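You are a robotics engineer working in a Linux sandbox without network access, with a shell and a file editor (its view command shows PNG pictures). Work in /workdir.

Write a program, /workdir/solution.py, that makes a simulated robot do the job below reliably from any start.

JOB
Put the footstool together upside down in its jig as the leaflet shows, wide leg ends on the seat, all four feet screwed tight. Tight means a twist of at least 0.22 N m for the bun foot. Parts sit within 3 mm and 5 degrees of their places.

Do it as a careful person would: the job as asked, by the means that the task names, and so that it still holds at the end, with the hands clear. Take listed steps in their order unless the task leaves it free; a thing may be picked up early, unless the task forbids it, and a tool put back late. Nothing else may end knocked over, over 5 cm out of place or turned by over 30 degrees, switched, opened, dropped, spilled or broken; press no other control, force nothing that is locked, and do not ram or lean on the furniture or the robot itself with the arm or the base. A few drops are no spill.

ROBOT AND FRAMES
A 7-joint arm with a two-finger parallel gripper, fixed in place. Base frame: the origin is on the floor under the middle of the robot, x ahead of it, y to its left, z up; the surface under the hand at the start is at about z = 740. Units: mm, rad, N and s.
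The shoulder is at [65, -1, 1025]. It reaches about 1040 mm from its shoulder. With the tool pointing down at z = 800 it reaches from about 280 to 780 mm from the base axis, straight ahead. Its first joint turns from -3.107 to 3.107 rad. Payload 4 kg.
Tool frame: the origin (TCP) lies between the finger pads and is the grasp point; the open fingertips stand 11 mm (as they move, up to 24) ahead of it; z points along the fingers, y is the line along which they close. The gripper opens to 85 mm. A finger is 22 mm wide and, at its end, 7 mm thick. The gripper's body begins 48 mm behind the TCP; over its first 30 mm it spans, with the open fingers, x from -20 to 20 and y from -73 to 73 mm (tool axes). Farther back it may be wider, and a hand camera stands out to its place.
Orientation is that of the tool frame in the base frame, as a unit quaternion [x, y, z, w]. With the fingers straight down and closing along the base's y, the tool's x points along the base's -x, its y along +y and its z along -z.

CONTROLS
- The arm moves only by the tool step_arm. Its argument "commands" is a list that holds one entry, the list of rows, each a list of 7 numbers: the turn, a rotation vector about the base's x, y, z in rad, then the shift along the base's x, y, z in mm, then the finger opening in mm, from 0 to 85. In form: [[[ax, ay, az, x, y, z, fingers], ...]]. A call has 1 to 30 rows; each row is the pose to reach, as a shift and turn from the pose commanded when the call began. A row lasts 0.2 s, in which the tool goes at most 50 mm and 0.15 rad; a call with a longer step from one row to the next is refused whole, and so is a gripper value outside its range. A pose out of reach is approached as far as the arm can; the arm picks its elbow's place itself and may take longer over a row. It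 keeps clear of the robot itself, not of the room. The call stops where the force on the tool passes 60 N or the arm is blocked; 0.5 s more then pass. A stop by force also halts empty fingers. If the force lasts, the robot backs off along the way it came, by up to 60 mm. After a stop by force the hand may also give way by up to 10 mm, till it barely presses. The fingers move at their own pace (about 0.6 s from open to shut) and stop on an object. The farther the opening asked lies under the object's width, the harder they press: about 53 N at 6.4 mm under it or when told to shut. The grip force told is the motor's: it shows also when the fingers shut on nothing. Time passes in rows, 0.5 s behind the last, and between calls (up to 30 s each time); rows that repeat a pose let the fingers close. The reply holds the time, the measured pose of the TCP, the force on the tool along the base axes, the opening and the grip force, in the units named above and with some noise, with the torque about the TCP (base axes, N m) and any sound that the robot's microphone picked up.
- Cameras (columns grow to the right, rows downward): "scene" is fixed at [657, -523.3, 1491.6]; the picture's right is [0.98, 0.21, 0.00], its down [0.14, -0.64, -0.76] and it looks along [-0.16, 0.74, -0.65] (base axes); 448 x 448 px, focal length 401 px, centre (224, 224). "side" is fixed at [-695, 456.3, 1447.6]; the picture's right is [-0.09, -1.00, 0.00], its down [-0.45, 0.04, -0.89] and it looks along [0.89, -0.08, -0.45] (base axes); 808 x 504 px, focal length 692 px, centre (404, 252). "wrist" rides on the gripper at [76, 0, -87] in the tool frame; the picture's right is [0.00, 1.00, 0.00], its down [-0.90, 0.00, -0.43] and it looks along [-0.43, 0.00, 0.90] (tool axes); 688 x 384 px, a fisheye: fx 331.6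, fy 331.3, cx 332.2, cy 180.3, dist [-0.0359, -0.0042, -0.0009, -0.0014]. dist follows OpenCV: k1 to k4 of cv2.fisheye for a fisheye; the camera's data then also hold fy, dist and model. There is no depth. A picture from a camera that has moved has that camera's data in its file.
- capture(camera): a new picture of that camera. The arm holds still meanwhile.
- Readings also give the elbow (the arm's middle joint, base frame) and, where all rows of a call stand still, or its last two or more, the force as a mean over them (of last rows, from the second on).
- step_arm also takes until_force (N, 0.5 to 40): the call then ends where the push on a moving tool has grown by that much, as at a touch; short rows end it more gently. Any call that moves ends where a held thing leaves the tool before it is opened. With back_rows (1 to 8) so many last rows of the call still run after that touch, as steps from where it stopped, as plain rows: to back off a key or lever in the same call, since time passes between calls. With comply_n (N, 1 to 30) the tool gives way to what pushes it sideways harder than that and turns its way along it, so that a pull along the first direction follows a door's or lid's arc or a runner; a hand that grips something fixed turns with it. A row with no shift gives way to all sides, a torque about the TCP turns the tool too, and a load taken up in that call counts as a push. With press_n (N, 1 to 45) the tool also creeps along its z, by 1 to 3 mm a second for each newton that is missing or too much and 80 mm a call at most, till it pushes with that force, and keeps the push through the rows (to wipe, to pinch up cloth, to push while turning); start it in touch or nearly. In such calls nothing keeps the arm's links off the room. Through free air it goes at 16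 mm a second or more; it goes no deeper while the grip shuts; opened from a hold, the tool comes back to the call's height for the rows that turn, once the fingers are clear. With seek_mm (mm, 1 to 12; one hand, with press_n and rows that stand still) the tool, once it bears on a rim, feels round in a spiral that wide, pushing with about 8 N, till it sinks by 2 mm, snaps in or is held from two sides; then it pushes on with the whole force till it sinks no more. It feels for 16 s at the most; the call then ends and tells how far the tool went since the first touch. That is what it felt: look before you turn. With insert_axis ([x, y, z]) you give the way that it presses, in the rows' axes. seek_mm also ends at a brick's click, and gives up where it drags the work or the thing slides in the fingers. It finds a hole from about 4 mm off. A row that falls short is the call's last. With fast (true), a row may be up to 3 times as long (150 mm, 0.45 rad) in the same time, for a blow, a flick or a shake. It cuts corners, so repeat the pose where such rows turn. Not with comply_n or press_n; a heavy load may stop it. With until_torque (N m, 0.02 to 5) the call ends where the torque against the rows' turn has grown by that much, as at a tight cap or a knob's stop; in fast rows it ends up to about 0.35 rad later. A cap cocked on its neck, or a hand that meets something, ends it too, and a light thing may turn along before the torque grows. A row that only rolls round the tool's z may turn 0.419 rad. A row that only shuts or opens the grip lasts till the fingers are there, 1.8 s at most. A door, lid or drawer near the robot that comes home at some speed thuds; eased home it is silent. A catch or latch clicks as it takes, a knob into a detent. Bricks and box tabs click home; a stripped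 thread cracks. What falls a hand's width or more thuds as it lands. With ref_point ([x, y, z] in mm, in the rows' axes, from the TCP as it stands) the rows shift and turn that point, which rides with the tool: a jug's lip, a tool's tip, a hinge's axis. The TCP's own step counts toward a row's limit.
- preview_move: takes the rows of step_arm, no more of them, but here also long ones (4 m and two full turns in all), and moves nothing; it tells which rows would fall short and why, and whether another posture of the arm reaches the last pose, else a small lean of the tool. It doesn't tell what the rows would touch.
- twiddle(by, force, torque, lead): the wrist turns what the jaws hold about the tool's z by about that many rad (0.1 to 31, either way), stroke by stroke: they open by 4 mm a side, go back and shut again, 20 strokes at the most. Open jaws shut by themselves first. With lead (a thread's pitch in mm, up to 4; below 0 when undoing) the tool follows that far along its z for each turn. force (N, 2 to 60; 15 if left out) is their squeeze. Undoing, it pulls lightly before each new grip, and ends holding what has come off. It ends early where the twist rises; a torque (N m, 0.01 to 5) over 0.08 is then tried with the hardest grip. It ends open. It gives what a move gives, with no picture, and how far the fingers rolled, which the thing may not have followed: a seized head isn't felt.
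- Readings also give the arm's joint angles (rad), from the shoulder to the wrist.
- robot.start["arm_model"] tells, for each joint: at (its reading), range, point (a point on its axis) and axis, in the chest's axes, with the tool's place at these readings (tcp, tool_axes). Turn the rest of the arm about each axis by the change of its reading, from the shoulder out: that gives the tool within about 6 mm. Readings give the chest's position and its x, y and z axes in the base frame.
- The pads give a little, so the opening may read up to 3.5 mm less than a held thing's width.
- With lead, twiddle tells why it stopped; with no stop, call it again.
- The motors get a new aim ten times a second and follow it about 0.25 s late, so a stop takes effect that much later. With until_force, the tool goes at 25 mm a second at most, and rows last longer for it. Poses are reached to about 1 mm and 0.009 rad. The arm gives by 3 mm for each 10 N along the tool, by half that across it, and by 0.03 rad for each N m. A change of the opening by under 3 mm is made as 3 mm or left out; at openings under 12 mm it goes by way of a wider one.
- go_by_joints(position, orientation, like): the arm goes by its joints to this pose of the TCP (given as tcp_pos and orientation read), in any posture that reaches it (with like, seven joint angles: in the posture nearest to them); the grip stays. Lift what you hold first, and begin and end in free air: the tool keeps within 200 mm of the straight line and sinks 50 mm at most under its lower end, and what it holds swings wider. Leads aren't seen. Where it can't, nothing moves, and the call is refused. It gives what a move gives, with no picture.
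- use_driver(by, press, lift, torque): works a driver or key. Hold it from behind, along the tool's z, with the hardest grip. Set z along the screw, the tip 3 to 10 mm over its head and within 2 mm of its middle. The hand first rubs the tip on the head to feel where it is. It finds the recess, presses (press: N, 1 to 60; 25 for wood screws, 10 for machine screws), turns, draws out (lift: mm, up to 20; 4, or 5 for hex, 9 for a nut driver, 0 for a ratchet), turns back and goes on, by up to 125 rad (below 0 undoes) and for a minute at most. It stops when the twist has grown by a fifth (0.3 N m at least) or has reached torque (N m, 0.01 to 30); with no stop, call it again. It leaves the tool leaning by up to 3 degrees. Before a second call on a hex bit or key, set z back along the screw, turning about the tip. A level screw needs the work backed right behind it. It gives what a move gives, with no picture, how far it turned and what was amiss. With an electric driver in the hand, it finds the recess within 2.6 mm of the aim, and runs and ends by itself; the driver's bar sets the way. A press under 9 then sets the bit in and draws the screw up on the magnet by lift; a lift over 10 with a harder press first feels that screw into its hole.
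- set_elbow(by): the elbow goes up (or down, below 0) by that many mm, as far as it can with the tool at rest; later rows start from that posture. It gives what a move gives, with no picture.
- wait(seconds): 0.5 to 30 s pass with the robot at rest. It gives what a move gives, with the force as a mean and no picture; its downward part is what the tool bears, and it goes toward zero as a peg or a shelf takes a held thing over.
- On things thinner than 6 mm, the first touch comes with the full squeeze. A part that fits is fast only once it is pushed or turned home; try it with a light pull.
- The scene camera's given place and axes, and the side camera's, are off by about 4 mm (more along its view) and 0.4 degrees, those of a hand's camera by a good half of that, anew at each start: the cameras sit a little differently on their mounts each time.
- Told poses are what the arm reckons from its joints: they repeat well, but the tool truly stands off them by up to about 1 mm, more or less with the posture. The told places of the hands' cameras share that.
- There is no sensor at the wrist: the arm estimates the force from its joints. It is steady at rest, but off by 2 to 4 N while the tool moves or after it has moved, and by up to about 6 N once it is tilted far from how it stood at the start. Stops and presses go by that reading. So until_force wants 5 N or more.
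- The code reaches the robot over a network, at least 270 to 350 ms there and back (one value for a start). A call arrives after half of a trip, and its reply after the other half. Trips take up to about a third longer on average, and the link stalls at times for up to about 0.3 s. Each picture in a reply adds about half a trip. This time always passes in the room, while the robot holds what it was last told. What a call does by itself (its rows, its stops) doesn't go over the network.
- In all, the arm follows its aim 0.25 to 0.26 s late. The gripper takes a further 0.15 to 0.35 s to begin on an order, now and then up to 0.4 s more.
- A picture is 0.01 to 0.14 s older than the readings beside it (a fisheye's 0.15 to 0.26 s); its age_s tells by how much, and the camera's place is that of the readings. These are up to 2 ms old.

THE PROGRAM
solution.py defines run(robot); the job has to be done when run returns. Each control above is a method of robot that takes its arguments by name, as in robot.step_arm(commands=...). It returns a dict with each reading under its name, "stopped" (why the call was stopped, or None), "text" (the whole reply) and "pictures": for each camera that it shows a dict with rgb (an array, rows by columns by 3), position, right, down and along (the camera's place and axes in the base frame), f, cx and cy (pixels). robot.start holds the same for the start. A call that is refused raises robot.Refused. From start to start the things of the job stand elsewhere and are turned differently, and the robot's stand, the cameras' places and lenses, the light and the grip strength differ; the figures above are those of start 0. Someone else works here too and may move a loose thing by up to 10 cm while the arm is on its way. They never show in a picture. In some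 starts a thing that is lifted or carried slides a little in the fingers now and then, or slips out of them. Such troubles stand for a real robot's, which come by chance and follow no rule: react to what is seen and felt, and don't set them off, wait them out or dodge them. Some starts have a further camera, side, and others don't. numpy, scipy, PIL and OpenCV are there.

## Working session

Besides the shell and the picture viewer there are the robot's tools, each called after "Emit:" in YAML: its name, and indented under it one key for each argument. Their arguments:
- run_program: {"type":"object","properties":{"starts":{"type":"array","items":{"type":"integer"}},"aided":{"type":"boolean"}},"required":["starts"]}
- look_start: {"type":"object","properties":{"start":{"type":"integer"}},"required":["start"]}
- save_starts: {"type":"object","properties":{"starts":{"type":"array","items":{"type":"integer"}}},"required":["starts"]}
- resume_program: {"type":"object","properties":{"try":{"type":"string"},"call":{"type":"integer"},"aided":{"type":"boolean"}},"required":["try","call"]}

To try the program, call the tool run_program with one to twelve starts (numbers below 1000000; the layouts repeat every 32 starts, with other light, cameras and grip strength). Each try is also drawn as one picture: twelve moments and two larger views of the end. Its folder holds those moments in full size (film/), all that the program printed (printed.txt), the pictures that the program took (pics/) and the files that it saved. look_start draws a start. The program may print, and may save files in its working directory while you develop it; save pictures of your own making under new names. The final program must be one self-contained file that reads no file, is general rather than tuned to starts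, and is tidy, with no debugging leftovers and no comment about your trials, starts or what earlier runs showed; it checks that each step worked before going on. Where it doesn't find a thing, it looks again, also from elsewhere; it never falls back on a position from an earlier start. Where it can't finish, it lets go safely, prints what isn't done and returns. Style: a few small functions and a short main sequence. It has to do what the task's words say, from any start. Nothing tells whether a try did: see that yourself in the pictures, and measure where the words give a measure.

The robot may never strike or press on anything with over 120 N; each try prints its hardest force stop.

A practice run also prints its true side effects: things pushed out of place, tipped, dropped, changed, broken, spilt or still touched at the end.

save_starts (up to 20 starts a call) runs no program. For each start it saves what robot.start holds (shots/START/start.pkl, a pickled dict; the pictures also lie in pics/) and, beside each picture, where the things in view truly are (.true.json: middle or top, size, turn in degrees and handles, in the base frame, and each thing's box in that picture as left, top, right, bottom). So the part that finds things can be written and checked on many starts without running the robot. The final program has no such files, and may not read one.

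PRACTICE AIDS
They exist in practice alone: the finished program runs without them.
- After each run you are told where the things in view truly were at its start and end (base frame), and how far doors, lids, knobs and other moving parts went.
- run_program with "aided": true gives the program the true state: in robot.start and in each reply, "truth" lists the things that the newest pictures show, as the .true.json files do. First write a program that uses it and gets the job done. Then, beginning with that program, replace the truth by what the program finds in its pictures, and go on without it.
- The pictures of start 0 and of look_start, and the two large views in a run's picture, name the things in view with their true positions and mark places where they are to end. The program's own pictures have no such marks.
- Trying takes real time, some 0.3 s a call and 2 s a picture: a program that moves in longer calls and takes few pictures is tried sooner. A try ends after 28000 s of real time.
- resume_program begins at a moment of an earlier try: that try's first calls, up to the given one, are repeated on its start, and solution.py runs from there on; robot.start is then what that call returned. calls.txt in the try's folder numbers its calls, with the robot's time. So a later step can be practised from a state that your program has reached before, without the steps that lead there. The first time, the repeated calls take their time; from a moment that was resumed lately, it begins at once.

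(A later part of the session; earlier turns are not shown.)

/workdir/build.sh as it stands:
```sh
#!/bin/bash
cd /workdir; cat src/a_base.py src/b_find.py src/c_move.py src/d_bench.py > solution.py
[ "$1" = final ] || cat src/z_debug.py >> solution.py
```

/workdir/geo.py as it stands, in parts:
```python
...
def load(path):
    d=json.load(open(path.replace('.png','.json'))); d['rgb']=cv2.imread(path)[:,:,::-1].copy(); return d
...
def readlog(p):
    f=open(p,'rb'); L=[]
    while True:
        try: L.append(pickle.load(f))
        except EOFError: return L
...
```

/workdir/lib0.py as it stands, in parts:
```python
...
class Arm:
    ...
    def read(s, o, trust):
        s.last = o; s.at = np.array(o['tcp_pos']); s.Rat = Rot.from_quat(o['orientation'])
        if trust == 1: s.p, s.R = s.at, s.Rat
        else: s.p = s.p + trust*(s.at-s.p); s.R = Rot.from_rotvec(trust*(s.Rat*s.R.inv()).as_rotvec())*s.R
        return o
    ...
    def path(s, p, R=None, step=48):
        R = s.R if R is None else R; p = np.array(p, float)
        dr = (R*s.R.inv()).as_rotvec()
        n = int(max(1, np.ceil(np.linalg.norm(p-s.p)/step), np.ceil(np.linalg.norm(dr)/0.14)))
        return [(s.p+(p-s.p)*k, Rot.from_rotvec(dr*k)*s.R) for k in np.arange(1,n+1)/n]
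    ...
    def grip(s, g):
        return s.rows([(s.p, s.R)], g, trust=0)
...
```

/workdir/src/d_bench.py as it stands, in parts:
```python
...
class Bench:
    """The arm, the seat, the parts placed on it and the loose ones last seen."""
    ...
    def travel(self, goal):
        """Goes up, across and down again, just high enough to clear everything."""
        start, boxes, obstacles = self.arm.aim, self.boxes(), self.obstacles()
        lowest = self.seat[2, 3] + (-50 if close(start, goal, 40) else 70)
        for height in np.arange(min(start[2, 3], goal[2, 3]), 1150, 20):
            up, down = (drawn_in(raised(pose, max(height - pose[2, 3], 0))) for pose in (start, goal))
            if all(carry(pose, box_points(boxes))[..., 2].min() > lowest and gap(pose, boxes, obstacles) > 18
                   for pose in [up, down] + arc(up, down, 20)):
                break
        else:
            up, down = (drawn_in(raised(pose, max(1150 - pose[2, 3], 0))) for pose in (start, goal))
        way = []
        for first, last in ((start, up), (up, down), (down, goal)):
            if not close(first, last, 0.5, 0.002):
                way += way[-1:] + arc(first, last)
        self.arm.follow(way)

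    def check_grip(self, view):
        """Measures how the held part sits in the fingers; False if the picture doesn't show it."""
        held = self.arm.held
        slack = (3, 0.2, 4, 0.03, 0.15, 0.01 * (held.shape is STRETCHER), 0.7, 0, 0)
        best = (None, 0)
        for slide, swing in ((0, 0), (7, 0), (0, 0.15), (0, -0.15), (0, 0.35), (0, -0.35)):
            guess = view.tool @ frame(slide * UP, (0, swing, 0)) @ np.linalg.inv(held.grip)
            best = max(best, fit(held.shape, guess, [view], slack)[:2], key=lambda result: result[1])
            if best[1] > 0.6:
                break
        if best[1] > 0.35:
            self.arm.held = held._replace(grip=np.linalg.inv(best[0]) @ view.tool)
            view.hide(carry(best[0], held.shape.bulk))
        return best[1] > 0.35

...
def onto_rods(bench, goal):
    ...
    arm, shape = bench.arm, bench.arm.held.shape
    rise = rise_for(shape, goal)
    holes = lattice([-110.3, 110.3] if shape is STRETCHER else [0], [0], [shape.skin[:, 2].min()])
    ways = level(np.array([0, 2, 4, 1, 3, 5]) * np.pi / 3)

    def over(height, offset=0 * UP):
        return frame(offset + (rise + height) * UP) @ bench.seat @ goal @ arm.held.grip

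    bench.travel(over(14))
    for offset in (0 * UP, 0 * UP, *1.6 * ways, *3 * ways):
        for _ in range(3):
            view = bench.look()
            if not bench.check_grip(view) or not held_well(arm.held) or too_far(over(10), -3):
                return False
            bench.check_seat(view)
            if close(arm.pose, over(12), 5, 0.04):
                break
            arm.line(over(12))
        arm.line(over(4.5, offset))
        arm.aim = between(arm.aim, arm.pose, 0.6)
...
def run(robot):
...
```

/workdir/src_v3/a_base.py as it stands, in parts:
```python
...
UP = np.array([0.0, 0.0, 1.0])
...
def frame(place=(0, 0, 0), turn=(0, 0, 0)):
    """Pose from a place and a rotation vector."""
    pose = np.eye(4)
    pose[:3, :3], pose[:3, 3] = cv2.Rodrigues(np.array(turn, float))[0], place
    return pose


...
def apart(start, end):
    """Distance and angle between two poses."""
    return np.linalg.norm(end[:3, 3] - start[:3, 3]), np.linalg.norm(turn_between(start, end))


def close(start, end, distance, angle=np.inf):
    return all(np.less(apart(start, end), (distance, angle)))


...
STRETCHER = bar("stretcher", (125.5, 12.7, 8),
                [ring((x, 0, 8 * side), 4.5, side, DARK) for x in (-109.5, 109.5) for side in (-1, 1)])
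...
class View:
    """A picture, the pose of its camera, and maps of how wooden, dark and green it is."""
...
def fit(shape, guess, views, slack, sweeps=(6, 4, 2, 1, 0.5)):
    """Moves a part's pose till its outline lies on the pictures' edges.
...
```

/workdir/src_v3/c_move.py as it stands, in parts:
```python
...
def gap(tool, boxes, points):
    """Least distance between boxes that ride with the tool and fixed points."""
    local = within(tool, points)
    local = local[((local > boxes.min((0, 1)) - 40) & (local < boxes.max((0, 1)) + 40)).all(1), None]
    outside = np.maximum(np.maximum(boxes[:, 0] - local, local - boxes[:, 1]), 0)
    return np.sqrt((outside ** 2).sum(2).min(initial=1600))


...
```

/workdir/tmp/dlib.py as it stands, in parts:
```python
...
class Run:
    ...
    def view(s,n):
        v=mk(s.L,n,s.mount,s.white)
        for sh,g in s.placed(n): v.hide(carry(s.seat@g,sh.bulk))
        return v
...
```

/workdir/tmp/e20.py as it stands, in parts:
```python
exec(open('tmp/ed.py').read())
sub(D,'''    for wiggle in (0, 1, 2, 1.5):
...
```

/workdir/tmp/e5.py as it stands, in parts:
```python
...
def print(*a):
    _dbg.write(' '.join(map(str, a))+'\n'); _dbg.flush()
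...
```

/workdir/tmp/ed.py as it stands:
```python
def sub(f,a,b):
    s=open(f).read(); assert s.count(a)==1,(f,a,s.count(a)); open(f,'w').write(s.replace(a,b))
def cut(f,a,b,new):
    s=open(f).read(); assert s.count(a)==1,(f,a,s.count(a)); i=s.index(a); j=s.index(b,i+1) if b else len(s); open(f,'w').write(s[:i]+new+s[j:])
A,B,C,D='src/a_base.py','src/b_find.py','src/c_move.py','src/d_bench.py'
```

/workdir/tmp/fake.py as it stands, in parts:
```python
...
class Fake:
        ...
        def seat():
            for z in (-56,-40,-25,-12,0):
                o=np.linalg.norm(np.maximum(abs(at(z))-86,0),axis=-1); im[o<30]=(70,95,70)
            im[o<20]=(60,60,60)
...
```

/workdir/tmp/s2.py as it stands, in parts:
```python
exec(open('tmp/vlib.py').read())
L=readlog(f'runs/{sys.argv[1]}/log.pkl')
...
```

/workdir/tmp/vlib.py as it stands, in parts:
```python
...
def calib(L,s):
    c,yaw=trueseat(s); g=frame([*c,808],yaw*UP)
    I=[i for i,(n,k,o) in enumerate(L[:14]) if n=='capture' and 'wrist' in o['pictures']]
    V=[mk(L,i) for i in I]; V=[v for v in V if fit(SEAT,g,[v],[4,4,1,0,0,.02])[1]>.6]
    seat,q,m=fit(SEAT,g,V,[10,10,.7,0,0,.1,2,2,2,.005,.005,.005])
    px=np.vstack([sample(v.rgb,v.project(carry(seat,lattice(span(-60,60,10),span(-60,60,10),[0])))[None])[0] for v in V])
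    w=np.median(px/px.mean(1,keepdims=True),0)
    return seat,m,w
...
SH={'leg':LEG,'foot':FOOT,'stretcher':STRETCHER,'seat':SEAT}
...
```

```bash
cd /workdir && cat > tmp/g2.py <<'EOF'
# replay logged runs with the source that made them, keep every check_grip input
import sys,pickle; sys.path.insert(0,'.')
from geo import readlog
exec(''.join(open(f'src_v3/{n}.py').read() for n in ('a_base','b_find','c_move','d_bench')))
class Replay:
    class Refused(Exception): pass
    def __init__(s,L): s.L=L; s.n=0; s.start=L[0][2]
    def __getattr__(s,name):
        def call(**kw):
            s.n+=1
            if s.n>=len(s.L): raise SystemExit
            n,k,o=s.L[s.n]
            if n=='refused': raise s.Refused(o['text'])
            assert n==name,(s.n,n,name)
            return o
        return call
out=[]
_cg=Bench.check_grip
def cg(self,view):
    h=self.arm.held; item=dict(n=self.robot.n,shape=h.shape.name,grip=h.grip.copy(),mount=self.mount.copy(),white=self.white,hidden=np.packbits(view.hidden>0),tool=view.tool.copy())
    r=_cg(self,view); item['after']=self.arm.held.grip.copy(); item['ok']=r; out.append(item); return r
Bench.check_grip=cg
r=sys.argv[1]; R=Replay(readlog(f'runs/{r}/log.pkl'))
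try: run(R)
except (SystemExit,AssertionError) as e: print('ended',e)
print(r,R.n,len(R.L),len(out)); pickle.dump(out,open(f'runs/{r}/grips.pkl','wb'))
EOF
ls -d runs/013_* | xargs -n1 basename | OMP_NUM_THREADS=1 xargs -P2 -n1 python tmp/g2.py
```

```text
The footstool is assembled and its feet are tight.
013_start36 246 247 30
The footstool is assembled and its feet are tight.
013_start42 256 257 34
The footstool is assembled and its feet are tight.
013_start47 243 244 31
The footstool is assembled and its feet are tight.
013_start45 351 352 36
The footstool is assembled and its feet are tight.
013_start52 302 303 35
The footstool is assembled and its feet are tight.
013_start56 245 246 30
The footstool is assembled and its feet are tight.
013_start62 288 289 34
The footstool is assembled and its feet are tight.
013_start61 413 414 45
```

```bash
cd /workdir && cat > tmp/g3.py <<'EOF'
exec(open('tmp/vlib.py').read())
import glob
for f in sorted(glob.glob('runs/013_*/grips.pkl')):
    L=readlog(f.replace('grips','log')); qs=[]
    for it in pickle.load(open(f,'rb')):
        v=View(L[it['n']][2]['pictures']['wrist'],it['mount'],it['white']); v.tool=it['tool']
        v.hidden=np.unpackbits(it['hidden'])[:v.hidden.size].reshape(v.hidden.shape).astype(np.float32)
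        sh=SH[it['shape']]; slack=(3,.2,4,.03,.15,.01*(sh is STRETCHER),.7,0,0); res=[]
        for slide,swing in product((0,8,16),(0,.2,-.2,.4,-.4,.6,-.6)):
            g=v.tool@frame(slide*UP,(0,swing,0))@np.linalg.inv(it['grip'])
            p,q,_=fit(sh,g,[v],slack); res.append((q,slide,swing,p))
        ref=v.tool@np.linalg.inv(it['after'])
        wrong=[r for r in res if not close(r[3],ref,3,.06)]; w=max(wrong,key=lambda r:r[0]) if wrong else (0,0,0,ref)
        qs.append(res[0][0])
        if res[0][0]<.75 or w[0]>.6: print(f[5:16],it['n'],sh.name,f'first {res[0][0]:.2f} bestwrong {w[0]:.2f}',w[1:3],np.round(apart(w[3],ref),2),flush=True)
EOF
OMP_NUM_THREADS=1 python tmp/g3.py
```

```text
013_start36 25 leg first 0.89 bestwrong 0.79 (0, 0.4) [3.22 0.03]
013_start36 38 leg first 0.89 bestwrong 0.75 (8, -0.4) [4.34 0.02]
013_start36 73 leg first 0.90 bestwrong 0.84 (8, -0.4) [3.34 0.01]
013_start36 87 stretcher first 0.90 bestwrong 0.92 (0, 0.4) [3.52 0.03]
013_start36 89 stretcher first 0.91 bestwrong 0.91 (0, -0.2) [3.81 0.04]
013_start36 92 stretcher first 0.83 bestwrong 0.74 (8, 0.2) [3.38 0.03]
013_start36 102 stretcher first 0.93 bestwrong 0.93 (0, -0.2) [3.78 0.04]
013_start36 104 stretcher first 0.93 bestwrong 0.92 (8, 0.2) [3.11 0.03]
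013_start36 107 stretcher first 0.74 bestwrong 0.76 (8, 0.2) [5.62 0.06]
013_start36 119 foot first 0.96 bestwrong 0.81 (16, -0.4) [5.62 0.07]
013_start36 123 foot first 0.65 bestwrong 0.65 (8, -0.6) [8.94 0.14]
013_start36 151 foot first 0.83 bestwrong 0.85 (16, -0.6) [2.98 0.1 ]
013_start36 156 foot first 0.87 bestwrong 0.86 (16, -0.6) [4.07 0.05]
013_start36 186 foot first 0.93 bestwrong 0.93 (8, -0.6) [3.16 0.05]
013_start36 191 foot first 0.88 bestwrong 0.82 (16, 0) [4.24 0.04]
013_start36 219 foot first 0.98 bestwrong 0.73 (16, -0.6) [0.25 0.4 ]
013_start36 223 foot first 1.00 bestwrong 0.90 (16, -0.6) [0.2  0.38]
013_start42 23 leg first 0.91 bestwrong 0.68 (0, -0.4) [4.8  0.04]
013_start42 31 leg first 0.74 bestwrong 0.52 (0, -0.4) [5.46 0.05]
013_start42 44 leg first 0.95 bestwrong 0.70 (0, -0.4) [4.26 0.04]
013_start42 46 leg first 0.96 bestwrong 0.68 (0, -0.4) [6.87 0.06]
013_start42 74 leg first 0.92 bestwrong 0.75 (0, 0.2) [3.42 0.03]
013_start42 100 stretcher first 0.85 bestwrong 0.89 (16, 0) [5.43 0.05]
013_start42 102 stretcher first 0.86 bestwrong 0.87 (0, 0.2) [3.53 0.04]
013_start42 105 stretcher first 0.75 bestwrong 0.82 (8, 0.2) [5.79 0.06]
013_start42 115 stretcher first 0.93 bestwrong 0.91 (0, -0.2) [4.56 0.05]
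013_start42 117 stretcher first 0.84 bestwrong 0.79 (16, 0.2) [3.7  0.04]
013_start42 120 stretcher first 0.70 bestwrong 0.72 (16, 0) [4.95 0.05]
013_start42 132 foot first 0.97 bestwrong 0.94 (16, -0.6) [3.86 0.05]
013_start42 137 foot first 0.72 bestwrong 0.75 (16, -0.2) [6.73 0.07]
013_start42 163 foot first 0.71 bestwrong 0.50 (16, 0.6) [11.92  0.89]
013_start42 165 foot first 0.82 bestwrong 0.91 (8, -0.6) [3.46 0.07]
013_start42 168 foot first 0.84 bestwrong 0.92 (0, -0.6) [2.58 0.06]
013_start42 194 foot first 0.87 bestwrong 0.60 (16, -0.6) [0.27 0.08]
013_start42 196 foot first 0.82 bestwrong 0.88 (8, -0.6) [7.84 0.1 ]
013_start42 200 foot first 0.78 bestwrong 0.68 (0, 0.6) [0.9  0.06]
013_start42 233 foot first 0.95 bestwrong 0.82 (16, 0.4) [1.46 0.07]
013_start45 25 leg first 0.81 bestwrong 0.67 (0, 0.4) [4.08 0.03]
013_start45 74 leg first 0.94 bestwrong 0.71 (16, -0.4) [0.87 0.06]
013_start45 86 leg first 0.99 bestwrong 0.68 (8, 0.2) [16.4   0.25]
013_start45 128 stretcher first 0.92 bestwrong 0.95 (0, 0.6) [4.99 0.05]
013_start45 142 stretcher first 0.86 bestwrong 0.84 (8, 0.2) [3.29 0.03]
013_start45 144 stretcher first 0.85 bestwrong 0.87 (16, 0) [3.24 0.03]
013_start45 147 stretcher first 0.75 bestwrong 0.78 (8, 0.2) [6.25 0.06]
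013_start45 159 stretcher first 0.90 bestwrong 0.89 (8, 0.2) [3.78 0.04]
013_start45 161 stretcher first 0.83 bestwrong 0.86 (8, 0.2) [3.26 0.03]
013_start45 164 stretcher first 0.64 bestwrong 0.68 (0, 0.6) [9.68 0.1 ]
013_start45 202 stretcher first 0.91 bestwrong 0.90 (0, 0.4) [3.03 0.03]
013_start45 204 stretcher first 0.85 bestwrong 0.88 (8, 0.2) [3.08 0.03]
013_start45 207 stretcher first 0.63 bestwrong 0.71 (16, 0) [5.11 0.05]
013_start45 221 foot first 0.73 bestwrong 0.95 (0, 0.6) [3.34 0.03]
013_start45 226 foot first 0.62 bestwrong 0.69 (0, -0.6) [7.27 0.14]
013_start45 253 foot first 0.75 bestwrong 0.81 (16, -0.4) [2.42 0.1 ]
013_start45 258 foot first 0.77 bestwrong 0.78 (0, -0.6) [2.61 0.07]
013_start45 284 foot first 0.91 bestwrong 0.79 (16, 0.6) [0.76 0.06]
013_start45 287 foot first 0.98 bestwrong 0.95 (16, -0.4) [3.13 0.04]
013_start45 324 foot first 0.80 bestwrong 0.82 (16, -0.4) [3.02 0.06]
013_start45 328 foot first 0.83 bestwrong 0.78 (0, -0.6) [3.16 0.08]
013_start47 23 leg first 0.91 bestwrong 0.63 (0, -0.4) [4.62 0.05]
013_start47 38 leg first 0.94 bestwrong 0.63 (8, 0.4) [6.58 0.06]
013_start47 54 leg first 0.93 bestwrong 0.63 (8, -0.4) [20.36  0.23]
013_start47 56 leg first 0.87 bestwrong 0.60 (8, -0.4) [20.32  0.23]
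013_start47 59 leg first 0.88 bestwrong 0.61 (0, -0.4) [5.14 0.05]
013_start47 70 leg first 0.91 bestwrong 0.67 (8, -0.4) [7.63 0.07]
013_start47 72 leg first 0.85 bestwrong 0.63 (0, -0.4) [4.49 0.04]
013_start47 89 stretcher first 0.86 bestwrong 0.88 (8, -0.4) [9.   0.09]
013_start47 91 stretcher first 0.93 bestwrong 0.95 (8, 0.2) [3.72 0.04]
013_start47 94 stretcher first 0.74 bestwrong 0.83 (0, 0.4) [3.29 0.03]
013_start47 104 stretcher first 0.91 bestwrong 0.91 (0, 0.4) [3.55 0.04]
013_start47 106 stretcher first 0.97 bestwrong 0.95 (8, 0.2) [3.34 0.03]
013_start47 109 stretcher first 0.61 bestwrong 0.74 (16, 0) [5.72 0.06]
013_start47 121 foot first 0.92 bestwrong 0.87 (0, -0.6) [7.94 0.1 ]
013_start47 124 foot first 0.76 bestwrong 0.69 (16, -0.6) [3.51 0.03]
013_start47 150 foot first 0.71 bestwrong 0.44 (16, 0) [5.02 0.15]
013_start47 152 foot first 0.77 bestwrong 0.83 (8, -0.6) [5.06 0.09]
013_start47 157 foot first 0.85 bestwrong 0.76 (0, 0.6) [4.06 0.1 ]
013_start47 188 foot first 0.71 bestwrong 0.76 (0, 0.6) [4.22 0.05]
013_start47 213 foot first 0.86 bestwrong 0.86 (16, -0.6) [3.82 0.06]
013_start47 215 foot first 1.00 bestwrong 0.92 (16, -0.6) [2.54 0.08]
013_start47 220 foot first 0.98 bestwrong 0.95 (16, 0.4) [0.85 0.06]
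013_start52 23 leg first 0.95 bestwrong 0.82 (8, -0.4) [3.86 0.02]
013_start52 25 leg first 0.85 bestwrong 0.67 (8, 0.4) [3.18 0.03]
013_start52 40 leg first 0.90 bestwrong 0.73 (8, -0.4) [5.57 0.03]
013_start52 84 leg first 0.93 bestwrong 0.72 (8, -0.4) [6.5  0.03]
013_start52 99 leg first 0.87 bestwrong 0.62 (8, 0.4) [4.58 0.05]
013_start52 114 leg first 0.97 bestwrong 0.68 (8, -0.4) [5.42 0.04]
013_start52 131 stretcher first 0.91 bestwrong 0.92 (0, -0.2) [3.4  0.03]
013_start52 133 stretcher first 0.90 bestwrong 0.90 (8, 0) [3.83 0.04]
013_start52 136 stretcher first 0.73 bestwrong 0.76 (8, 0) [3.31 0.04]
013_start52 146 stretcher first 0.92 bestwrong 0.92 (8, 0.2) [3.37 0.03]
013_start52 148 stretcher first 0.97 bestwrong 0.96 (8, 0.2) [3.62 0.04]
013_start52 151 stretcher first 0.70 bestwrong 0.78 (8, 0.2) [10.12  0.1 ]
013_start52 162 foot first 0.72 bestwrong 0.45 (16, 0.6) [1.55 0.32]
013_start52 164 foot first 0.89 bestwrong 0.88 (8, -0.6) [6.98 0.09]
013_start52 169 foot first 0.77 bestwrong 0.86 (16, -0.6) [14.24  0.15]
013_start52 173 foot first 0.93 bestwrong 0.95 (0, 0.4) [3.12 0.03]
013_start52 178 foot first 0.65 bestwrong 0.66 (16, -0.4) [5.18 0.05]
013_start52 209 foot first 0.94 bestwrong 0.75 (16, 0) [0.85 0.06]
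013_start52 211 foot first 0.66 bestwrong 0.86 (16, -0.2) [1.72 0.09]
013_start52 216 foot first 0.85 bestwrong 0.89 (8, -0.6) [3.59 0.05]
013_start52 244 foot first 0.96 bestwrong 0.91 (0, -0.6) [4.21 0.09]
013_start52 248 foot first 0.83 bestwrong 0.78 (8, -0.4) [5.09 0.07]
013_start52 276 foot first 0.82 bestwrong 0.87 (16, -0.6) [3.91 0.07]
013_start52 279 foot first 0.80 bestwrong 0.87 (16, -0.4) [3.93 0.11]
013_start56 23 leg first 0.83 bestwrong 0.62 (8, 0.2) [4.55 0.05]
013_start56 43 leg first 0.94 bestwrong 0.74 (8, -0.4) [5.41 0.03]
013_start56 70 leg first 0.89 bestwrong 0.72 (8, 0.4) [4.24 0.03]
013_start56 73 leg first 0.91 bestwrong 0.78 (8, -0.4) [4.25 0.02]
013_start56 87 stretcher first 0.91 bestwrong 0.92 (0, -0.2) [4.03 0.04]
013_start56 89 stretcher first 0.92 bestwrong 0.92 (16, 0) [3.53 0.04]
013_start56 92 stretcher first 0.75 bestwrong 0.79 (8, 0.2) [3.92 0.04]
013_start56 102 stretcher first 0.95 bestwrong 0.90 (8, 0.4) [3.26 0.03]
013_start56 104 stretcher first 0.92 bestwrong 0.96 (8, 0.2) [3.24 0.03]
013_start56 107 stretcher first 0.69 bestwrong 0.79 (8, 0.2) [7.69 0.08]
013_start56 117 foot first 0.91 bestwrong 0.68 (16, 0) [0.65 0.06]
013_start56 119 foot first 0.88 bestwrong 0.88 (8, -0.4) [4.38 0.05]
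013_start56 124 foot first 0.73 bestwrong 0.78 (16, 0) [3.73 0.04]
013_start56 152 foot first 0.84 bestwrong 0.89 (16, -0.4) [2.03 0.06]
013_start56 157 foot first 0.77 bestwrong 0.82 (0, 0.2) [3.01 0.11]
013_start56 186 foot first 0.96 bestwrong 0.73 (16, 0.4) [1.51 0.06]
013_start56 189 foot first 0.95 bestwrong 0.88 (16, -0.6) [4.75 0.03]
013_start56 217 foot first 0.70 bestwrong 0.57 (16, -0.6) [0.93 0.09]
013_start61 23 leg first 0.98 bestwrong 0.73 (0, -0.6) [26.    0.47]
013_start61 25 leg first 0.94 bestwrong 0.71 (0, -0.6) [27.49  0.49]
013_start61 28 leg first 0.94 bestwrong 0.79 (0, -0.4) [19.59  0.29]
013_start61 44 leg first 0.92 bestwrong 0.67 (0, -0.4) [4.8  0.03]
013_start61 54 leg first 0.85 bestwrong 0.66 (0, -0.4) [4.14 0.04]
013_start61 56 leg first 0.15 bestwrong 0.63 (16, -0.2) [28.85  0.11]
013_start61 58 leg first 0.34 bestwrong 0.89 (16, -0.2) [15.29  0.03]
013_start61 60 leg first 0.44 bestwrong 0.93 (8, -0.4) [7.25 0.1 ]
013_start61 70 leg first 0.96 bestwrong 0.93 (8, -0.2) [11.18  0.21]
013_start61 72 leg first 0.93 bestwrong 0.99 (8, -0.4) [11.55  0.22]
013_start61 76 leg first 0.93 bestwrong 0.98 (0, -0.2) [12.81  0.24]
013_start61 112 leg first 0.71 bestwrong 0.50 (16, 0.2) [1.4 0.1]
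013_start61 156 leg first 0.94 bestwrong 0.72 (0, -0.4) [3.09 0.03]
013_start61 161 leg first 0.76 bestwrong 0.79 (0, 0.4) [3.32 0.01]
013_start61 177 leg first 0.90 bestwrong 0.80 (8, -0.4) [4.67 0.02]
013_start61 212 stretcher first 0.86 bestwrong 0.90 (8, 0.2) [3.51 0.03]
013_start61 214 stretcher first 0.91 bestwrong 0.93 (0, 0.4) [3.26 0.03]
013_start61 217 stretcher first 0.70 bestwrong 0.80 (8, 0.2) [5.7  0.05]
013_start61 228 stretcher first 0.83 bestwrong 0.83 (0, -0.2) [4.65 0.05]
013_start61 230 stretcher first 0.72 bestwrong 0.74 (8, 0.2) [4.91 0.05]
013_start61 233 stretcher first 0.63 bestwrong 0.66 (8, 0.2) [8.47 0.09]
013_start61 267 stretcher first 0.88 bestwrong 0.87 (16, 0) [3.84 0.04]
013_start61 269 stretcher first 0.85 bestwrong 0.84 (16, 0.2) [3.23 0.03]
013_start61 271 stretcher first 0.82 bestwrong 0.82 (0, -0.4) [7.02 0.07]
013_start61 274 stretcher first 0.76 bestwrong 0.76 (0, 0.4) [4.05 0.04]
013_start61 286 foot first 0.92 bestwrong 0.77 (16, -0.4) [4.23 0.01]
013_start61 289 foot first 0.84 bestwrong 0.87 (16, 0) [0.98 0.09]
013_start61 314 foot first 0.78 bestwrong 0.75 (16, -0.4) [3.72 0.07]
013_start61 323 foot first 0.90 bestwrong 0.69 (16, -0.6) [2.01 0.51]
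013_start61 354 foot first 1.00 bestwrong 0.97 (16, 0.2) [1.52 0.07]
013_start61 357 foot first 0.82 bestwrong 0.90 (8, -0.4) [0.23 0.29]
013_start61 385 foot first 0.74 bestwrong 0.71 (16, -0.4) [0.87 0.06]
013_start61 390 foot first 0.72 bestwrong 0.87 (16, -0.2) [1.23 0.07]
013_start62 25 leg first 0.73 bestwrong 0.54 (0, -0.4) [5.26 0.04]
013_start62 40 leg first 0.96 bestwrong 0.85 (8, -0.4) [3.68 0.01]
013_start62 43 leg first 0.95 bestwrong 0.70 (8, 0.4) [4.85 0.04]
013_start62 53 leg first 0.83 bestwrong 0.70 (0, -0.4) [3.08 0.02]
013_start62 90 leg first 0.93 bestwrong 0.82 (16, -0.2) [3.75 0.01]
013_start62 106 leg first 0.93 bestwrong 0.65 (8, -0.4) [6.99 0.04]
013_start62 125 stretcher first 0.93 bestwrong 0.94 (8, 0) [3.19 0.03]
013_start62 127 stretcher first 0.90 bestwrong 0.93 (8, 0.2) [3.94 0.04]
013_start62 130 stretcher first 0.75 bestwrong 0.76 (16, 0) [3.67 0.04]
013_start62 140 stretcher first 0.95 bestwrong 0.93 (0, -0.2) [4.51 0.05]
013_start62 142 stretcher first 0.84 bestwrong 0.92 (8, 0.2) [3.95 0.04]
013_start62 145 stretcher first 0.69 bestwrong 0.78 (8, 0.2) [7.09 0.07]
013_start62 166 foot first 0.92 bestwrong 0.85 (16, -0.6) [3.02 0.03]
013_start62 169 foot first 0.59 bestwrong 0.82 (0, 0.6) [7.13 0.03]
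013_start62 195 foot first 0.70 bestwrong 0.82 (8, -0.6) [1.66 0.06]
013_start62 200 foot first 0.75 bestwrong 0.90 (8, -0.6) [4.3  0.09]
013_start62 261 foot first 0.92 bestwrong 0.81 (8, -0.4) [1.43 0.27]
013_start62 265 foot first 0.86 bestwrong 0.89 (0, 0.6) [3.6  0.03]
```

```bash
cd /workdir && cat > tmp/e21.py <<'EOF'
exec(open('tmp/ed.py').read())
sub(D,'''        for slide, swing in ((0, 0), (7, 0), (0, 0.15), (0, -0.15), (0, 0.35), (0, -0.35)):
''','''        for slide, swing in ((0, 0), (7, 0), (0, 0.15), (0, -0.15), (0, 0.35), (0, -0.35),
                             (15, 0), (15, 0.5), (15, -0.5)):
''')
sub(D,'''        lowest = self.seat[2, 3] + (-50 if close(start, goal, 40) else 70)
''','''        lowest, room = self.seat[2, 3] + (-50 if close(start, goal, 40) else 70), 25 if self.arm.held else 18
''')
sub(D,'''gap(pose, boxes, obstacles) > 18
''','''gap(pose, boxes, obstacles) > room
''')
sub(D,'''    bench.travel(over(14))
    for offset in (0 * UP, 0 * UP, *1.6 * ways, *3 * ways):
        for _ in range(3):
''','''    bench.travel(over(24))
    for offset in (0 * UP, 0 * UP, *1.6 * ways, *3 * ways):
        for _ in range(4):
''')
EOF
python tmp/e21.py && ./build.sh && awk 'length>116' src/[a-d]*.py; sed -n 1,200p tmp/fake.py
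```

```text
"""Kinematic stand-in with a crude renderer, to exercise the program's logic."""
exec(open('tmp/vlib.py').read())
import geo, traceback
class Refused(Exception): pass
WOODC=np.array([110,77,63]); 
class Thing:
    def __init__(s,shape,pose,notch=False): s.shape,s.pose,s.notch,s.rod,s.turn=shape,pose,notch,False,0
def pieces(shape):
    if shape is STRETCHER: return [lattice([a,b],[-12.7,12.7],[-8,8]) for a,b in zip(span(-125.5,125.5,20),span(-125.5,125.5,20)[1:])]
    z=np.unique(shape.skin[:,2].round(3)); r=[np.hypot(*shape.skin[abs(shape.skin[:,2]-h)<.01,:2].T).max() for h in z]
    R=[level(np.arange(32)*np.pi/16)*a+h*UP for a,h in zip(r,z)]
    return [np.vstack(p) for p in zip(R,R[1:])]
PIECES={s:pieces(s) for s in (LEG,FOOT,STRETCHER)}
class Fake:
    Refused=Refused
    def __init__(s,n,slip=0.0,seed=0):
        s.rng=np.random.default_rng(seed+n); s.slip=slip; s.t=0; s.n=0; s.warn=[]
        st=pickle.load(open(f'shots/{n}/start.pkl','rb')); s.start=st; s.lens={k:v for k,v in st['pictures']['wrist'].items() if k!='rgb'}
        s.pose=frame(st['tcp_pos'],Rotation.from_quat(st['orientation']).as_rotvec()); s.w=85.; s.held=None; s.j7=st['joint angles'][6]
        c,yaw=trueseat(n); s.seat=frame([*c,808],yaw*UP); s.things=[]
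        for t in truth0(n):
            sh=LEG if ' leg' in t['name'] else FOOT if 'bun' in t['name'] else STRETCHER if 'stretcher' in t['name'] else None
            if sh is None: continue
            p=np.array(t['centre']); P=frame(p,np.radians(t['yaw'])*UP)
            if sh is LEG and t['tilt']: P=frame(p,(np.radians(t['yaw'])+np.pi*(level(np.radians(t['yaw']))@p<0))*UP)@frame(turn=(0,1.63,0))
            if sh is FOOT and t['tilt']:
                x,y,_=within(s.seat,p); d=np.argmax([x-150,-210-x,y-440,-440-y]); P=frame(p,(yaw+[0,np.pi,np.pi/2,-np.pi/2][d])*UP)@frame(turn=(0,np.radians(t['tilt']),0))
            s.things.append(Thing(sh,P,sh is STRETCHER and t['tilt']==0))
        u,v=np.meshgrid(np.arange(688.),np.arange(384.)); s.rays=geo.ray({**s.lens,'right':[1,0,0],'down':[0,1,0],'along':[0,0,1]},np.dstack([u,v]))
        s.mount=frame(s.rng.normal(0,1,3),s.rng.normal(0,.002,3))
        s.rods=carry(s.seat,fourfold(lattice([78],[78],[140])))
    def reply(s,stopped=None):
        s.t+=0.85; s.n+=1
        return {'tcp_pos':(s.pose[:3,3]+s.rng.normal(0,.1,3)).tolist(),'orientation':Rotation.from_matrix(s.pose[:3,:3]).as_quat().tolist(),'gripper_width':s.w,'stopped':stopped,'joint angles':[0]*6+[s.j7],'time_s':s.t,'text':''}
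    def capture(s,camera):
        s.t+=.6; s.n+=1
        if camera!='wrist': return {'pictures':{camera:s.start['pictures'][camera]}}
        told=s.pose@CAMERA; eye=told@s.mount
        pic={**s.lens,'position':told[:3,3].tolist(),'right':told[:3,0].tolist(),'down':told[:3,1].tolist(),'along':told[:3,2].tolist()}
        E=np.linalg.inv(s.seat)@eye; d=s.rays@E[:3,:3].T; im=np.zeros((384,688,3),'u1'); im[:]=(90,100,135)
        def at(z): return E[:2,3]+d[...,:2]*((z-E[2,3])/np.minimum(d[...,2:],-1e-3))
        p=at(-56); im[(abs(p[...,0]+30)<180)&(abs(p[...,1])<440)]=(150,123,91)
        V=View.__new__(View); V.lens=pic; V.eye=eye
        def fill(pts,col):
            if (within(eye,pts)[:,2]<1).any(): return
            cv2.fillConvexPoly(im,cv2.convexHull((V.project(pts)*16).round().astype('i4')),tuple(map(int,col)),cv2.LINE_8,4)
        def seat():
            for z in (-56,-40,-25,-12,0):
                o=np.linalg.norm(np.maximum(abs(at(z))-86,0),axis=-1); im[o<30]=(70,95,70)
            im[o<20]=(60,60,60)
        C=level(np.arange(24)*np.pi/12); done=False
        for t in sorted(s.things,key=lambda t:(t.pose[2,3]>815 and (t is s.held or abs(within(s.seat,t.pose[:3,3])[:2]).max()<120),t.pose[2,3]-.05*np.linalg.norm(t.pose[:3,3]-eye[:3,3]))):
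            if not done and t.pose[2,3]>815 and (t is s.held or abs(within(s.seat,t.pose[:3,3])[:2]).max()<120): seat(); done=True
            e=within(t.pose,eye[:3,3]); col=WOODC*{LEG:.8,FOOT:1.1,STRETCHER:1.4}[t.shape]
            for pc in PIECES[t.shape]: fill(carry(t.pose,pc),col)
            if t.shape is STRETCHER:
                if t.notch==(e[2]>0): fill(carry(t.pose,lattice([-13,13],[-11,11],[8*np.sign(e[2])])),col*.55)
                for x in (-110.3,110.3): fill(carry(t.pose,C*4.5+[x,0,8*np.sign(e[2])]),(15,15,15))
            else:
                h=t.shape.skin[:,2].max()
                if e[2]>h: fill(carry(t.pose,C*(4.4 if t.shape is LEG else 11)+(h+(t.shape is FOOT))*UP),(15,15,15) if t.shape is LEG else (105,102,96))
                if e[2]<-h: fill(carry(t.pose,C*4.4-h*UP),(15,15,15))
        if not done: seat()
        for b in box_points(hand_boxes(s.w)[:10]): fill(carry(s.pose,b),(25,25,25))
        pic['rgb']=np.clip(cv2.GaussianBlur(im,(0,0),.6)+s.rng.normal(0,1.5,im.shape),0,255).astype('u1'); s.last=pic
        return {'pictures':{'wrist':pic}}
    def rest_z(s,t,P):
        """lowest height that the part's middle may have here"""
        low=carry(P,t.shape.skin[:,:3]); holes=carry(P,lattice([-110.3,110.3] if t.shape is STRETCHER else [0],[0],[t.shape.skin[:,2].min()]))
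        off=np.linalg.norm(holes[:,None,:2]-s.rods[:,:2],axis=2).min(1)
        if off.max()<14 and P[2,2]>.9 and low[:,2].min()>800:
            t.rod=off.max()<1.3 or t.rod and holes[:,2].min()<947
            return {LEG:863,STRETCHER:926,FOOT:953-min(t.turn*1.25/6.283,5)}[t.shape] if t.rod else 948+P[2,3]-holes[:,2].min()
        t.rod=False
        return P[2,3]-(low[:,2]-surface(s.seat,low)).min()
    def watch(s):
        pts=[(n,p) for n,p in [('jig',carry(s.seat,JIG[JIG[:,2]<=0]))]+[(t.shape.name,carry(t.pose,t.shape.bulk)) for t in s.things if t is not s.held]]
        B=hand_boxes(s.w)
        for n,p in pts:
            if gap(s.pose,B,p)<.01 and not (n=='foot' and s.w<43): s.note('hand touches '+n)
        if headroom(s.pose,B,s.seat)<0: s.note('hand under surface')
        if s.held and not s.held.rod:
            for n,p in pts+[('rod',carry(s.seat,JIG[(JIG[:,2]>0)&(JIG[:,2]<138)]))]:
                if s.held.shape.contains(within(s.held.pose,p)).any(): s.note('held touches '+n)
    def note(s,w):
        if not s.warn or s.warn[-1][1]!=w: s.warn.append((s.n,w))
    def fingers(s,w):
        if s.held:
            if w>s.w+1: t,s.held=s.held,None; s.settle(t); s.w=w
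            return
        for t in s.things:
            p=within(s.pose,carry(t.pose,t.shape.skin[:,:3])); p=p[(abs(p[:,0])<11)&(abs(p[:,1])<s.w/2+1)&(p[:,2]>-14)&(p[:,2]<22)]
            if len(p) and np.ptp(p[:,1])>w:
                if not t.rod: t.pose=frame(-s.pose[:3,1]*(p[:,1].max()+p[:,1].min())/2)@t.pose
                s.held,s.w,s.grip=t,np.ptp(p[:,1]),np.linalg.inv(s.pose)@t.pose; return
        s.w=w
    def settle(s,t):
        P=t.pose.copy()
        if t.shape is STRETCHER:
            if P[2,2]<0: t.notch=not t.notch
            low=carry(P,[[-125,0,0],[125,0,0]]); low=low[np.argsort(low[:,2])]; d=unit((low[1]-low[0])*(1,1,0))
            P=frame((*(low[0]+125*d)[:2],P[2,3]),np.arctan2(d[1],d[0])*UP)
        elif P[2,2]>(.96 if t.shape is LEG else .7): P=frame(P[:3,3])
        elif t.shape is LEG: P=frame(P[:3,3],np.arctan2(P[1,2],P[0,2])*UP)@frame(turn=(0,1.63,0))
        P[2,3]=s.rest_z(t,P)
        if t.rod and t.shape is not STRETCHER: P[:2,3]=s.rods[np.linalg.norm(s.rods[:,:2]-P[:2,3],axis=1).argmin(),:2]
        t.pose=P
    def step_arm(s,commands,**kw):
        if 'seek_mm' in kw:
            t=s.held; k=np.linalg.norm(s.rods[:,:2]-t.pose[:2,3],axis=1).argmin(); d=np.r_[s.rods[k,:2]-t.pose[:2,3],953-t.pose[2,3]]; s.t+=10
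            if np.linalg.norm(d[:2])<4.5: s.pose=frame(d)@s.pose; t.pose=s.pose@s.grip; t.rod=True
            return s.reply('sank')
        rows=np.array(commands[0]); P0=s.pose.copy(); prev=P0
        if not 1<=len(rows)<=30: raise Refused('rows')
        G=[]
        for r in rows:
            P=frame(turn=r[:3])@P0; P[:3,3]=P0[:3,3]+r[3:6]; d,a=apart(prev,P); tb=turn_between(prev,P)
            if d>50 or a>(.419 if d<1 and abs(unit(tb)@prev[:3,2])>.999 else .15) or not 0<=r[6]<=85: raise Refused(f'step {d} {a} {r[6]}')
            G.append((P,r[6])); prev=P
        for P,w in G:
            d,a=apart(s.pose,P); s.t+=max(.2,d/25 if 'until_force' in kw else 0); A=s.pose
            if too_far(P,-5): s.note('out of reach'); return s.reply()
            if d<.01 and a<.001: s.fingers(w); s.watch(); continue
            if not s.held: s.w=w
            n=int(d/(.5 if 'until_force' in kw else 15))+1
            for k in range(1,n+1):
                Q=between(A,P,k/n); dr=wrap(roll(Q)-roll(s.pose))
                if s.held and s.held.rod and s.held.shape is FOOT and a>.2:
                    s.held.turn-=dr; s.held.pose[2,3]=953-min(s.held.turn*1.25/6.283,5)
                    if s.held.turn>25.2: s.held.turn=25.2; return s.reply('torque grew')
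                elif s.held:
                    H=Q@s.grip
                    if H[2,3]<s.rest_z(s.held,H)-(1 if 'until_force' in kw else 6) and Q[2,3]<s.pose[2,3]-.01:
                        if 'until_force' not in kw: s.note('RAM')
                        return s.reply('force')
                    s.held.pose=H
                    if 'until_force' not in kw and not s.held.rod and s.rng.random()<s.slip:
                        t,s.held=s.held,None; s.w=0; s.note('(slip)')
                        if t.shape is LEG: t.pose=frame(t.pose[:3,3],s.rng.uniform(0,6.3)*UP)@frame(turn=(0,1.6,0))
                        s.settle(t); return s.reply('the held thing left the tool')
                s.pose=Q; s.j7+=dr
                if abs(s.j7)>3.05: s.note('j7 limit')
                if k==n or k%8==0 or 'until_force' not in kw: s.watch()
        return s.reply()
    def go_by_joints(s,position,orientation,like):
        s.pose=frame(position,Rotation.from_quat(orientation).as_rotvec()); s.j7=float(roll(s.pose)); s.t+=7
        if s.held: s.held.pose=s.pose@s.grip
        return s.reply()
    def twiddle(s,by,force,torque,lead):
        s.fingers(0); t=s.held; s.held=None; s.w=61; s.t+=13
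        if t: t.turn=min(t.turn+by,25.3); t.pose[2,3]=953-min(t.turn*1.25/6.283,5)
        return s.reply('the twist at the wrist rose to the torque asked for' if t and t.turn>25.2 else None)
def trace(name):
    f=globals()[name]
    def g(*a,**k):
        t=time.time(); r=f(*a,**k)
        if VERB: print(f'   [{R.n}] {name}',[x.name if isinstance(x,Shape) else (x.shape.name,x.pose[:3,3].round(),round(x.pose[2,2],2)) if isinstance(x,Part) else '' for x in a[1:2]],'->',r if isinstance(r,(bool,np.bool_)) or r is None else (f'lean {lean(r.tool):.2f} roll {roll(r.tool):.2f} pitch {pitch_of(r.held.grip):.2f} z {r.held.grip[2,3]:.0f} open {r.opening:.0f}' if isinstance(r,Grasp) else '.'),f'{time.time()-t:.1f}s',flush=True)
        CNT[name,bool(name in('park','recover','withdraw') or r is not None and r is not False and r is not np.False_)]+=1
        return r
    globals()[name]=g
import collections
for n in ('pick','plan_grasp','close_in','park','onto_rods','slide_home','seen_at','screw','recover','withdraw'): trace(n)
if __name__=='__main__':
    VERB='v' in sys.argv; slip=.01 if 'slip' in sys.argv else 0
    for n in [int(a) for a in sys.argv[1:] if a.isdigit()]:
        R=Fake(n,slip); CNT=collections.Counter(); t0=time.time(); print('== layout',n,end=' ' if not VERB else '\n')
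        if 'flip' in sys.argv:
            for t in R.things: t.notch=t.shape is STRETCHER and n%2==1
        try: run(R)
        except Exception: traceback.print_exc()
        if VERB:
            for t in R.things: print(t.shape.name,within(R.seat,t.pose[:3,3]).round(),(R.seat[:3,:3].T@t.pose[:3,2]).round(2))
        print('   sim',round(R.t),'calls',R.n,'real',round(time.time()-t0),'warn',R.warn,'fails',{k[0]:v for k,v in CNT.items() if not k[1]},'parks',CNT['park',True],'z',[round(t.pose[2,3]) for t in R.things],[t.notch for t in R.things if t.shape is STRETCHER],flush=True)
```

```bash
cd /workdir && sed -i 's/, 25 if self.arm.held else 18/, 22 if self.arm.held else 18/' src/d_bench.py && ./build.sh && (OMP_NUM_THREADS=1 timeout 550 python tmp/fake.py 2 23 6 29 13 > tmp/f1.txt 2>&1 & OMP_NUM_THREADS=1 timeout 550 python tmp/fake.py 30 0 7 10 25 slip > tmp/f2.txt 2>&1; wait); cat tmp/f1.txt tmp/f2.txt | cut -c1-400
```

```text
== layout 2 The footstool is assembled and its feet are tight.
   sim 534 calls 262 real 33 warn [] fails {'plan_grasp': 1} parks 0 z [863, 863, 863, 863, 926, 926, 948, 948, 948, 948] [True, False]
== layout 23 The footstool is assembled and its feet are tight.
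   sim 549 calls 272 real 42 warn [] fails {'plan_grasp': 1} parks 1 z [863, 863, 863, 863, 926, 926, 948, 948, 948, 948] [True, False]
== layout 6 The footstool is assembled and its feet are tight.
   sim 587 calls 293 real 42 warn [] fails {'plan_grasp': 1} parks 2 z [863, 863, 863, 863, 926, 926, 948, 948, 948, 948] [True, False]
== layout 29 The footstool is assembled and its feet are tight.
   sim 537 calls 262 real 38 warn [] fails {'plan_grasp': 1} parks 0 z [863, 863, 863, 863, 926, 926, 948, 948, 948, 948] [True, False]
== layout 13 The footstool is assembled and its feet are tight.
   sim 582 calls 290 real 48 warn [] fails {'plan_grasp': 1} parks 2 z [863, 863, 863, 863, 926, 926, 948, 948, 948, 948] [True, False]
== layout 30 Not done: setting the legs on their rods, and what follows it.
   sim 562 calls 338 real 141 warn [(41, '(slip)'), (99, 'held touches jig'), (161, '(slip)'), (219, 'held touches jig')] fails {'seen_at': 5, 'pick': 1} parks 5 z [863, 863, 771, 863, 760, 760, 766, 766, 754, 759] [True, False]
== layout 0 The footstool is assembled and its feet are tight.
   sim 603 calls 298 real 38 warn [(233, '(slip)')] fails {'plan_grasp': 1, 'seen_at': 1} parks 0 z [863, 863, 863, 863, 926, 926, 948, 948, 948, 948] [True, False]
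== layout 7 Not done: laying the stretchers on the legs, and what follows it.
   sim 432 calls 264 real 95 warn [(99, '(slip)')] fails {'plan_grasp': 3, 'seen_at': 3} parks 0 z [863, 863, 863, 863, 926, 816, 766, 766, 754, 760] [True, False]
== layout 10 The footstool is assembled and its feet are tight.
   sim 609 calls 310 real 47 warn [(99, '(slip)')] fails {'plan_grasp': 2, 'seen_at': 2} parks 0 z [863, 863, 863, 863, 926, 926, 948, 948, 948, 948] [True, False]
== layout 25 Not done: screwing on the feet, and what follows it.
   sim 960 calls 517 real 117 warn [(23, '(slip)'), (154, 'held touches jig'), (156, '(slip)'), (408, 'hand touches foot')] fails {'seen_at': 7, 'plan_grasp': 11, 'pick': 10} parks 1 z [863, 863, 863, 863, 926, 926, 948, 822, 948, 948] [True, False]
```

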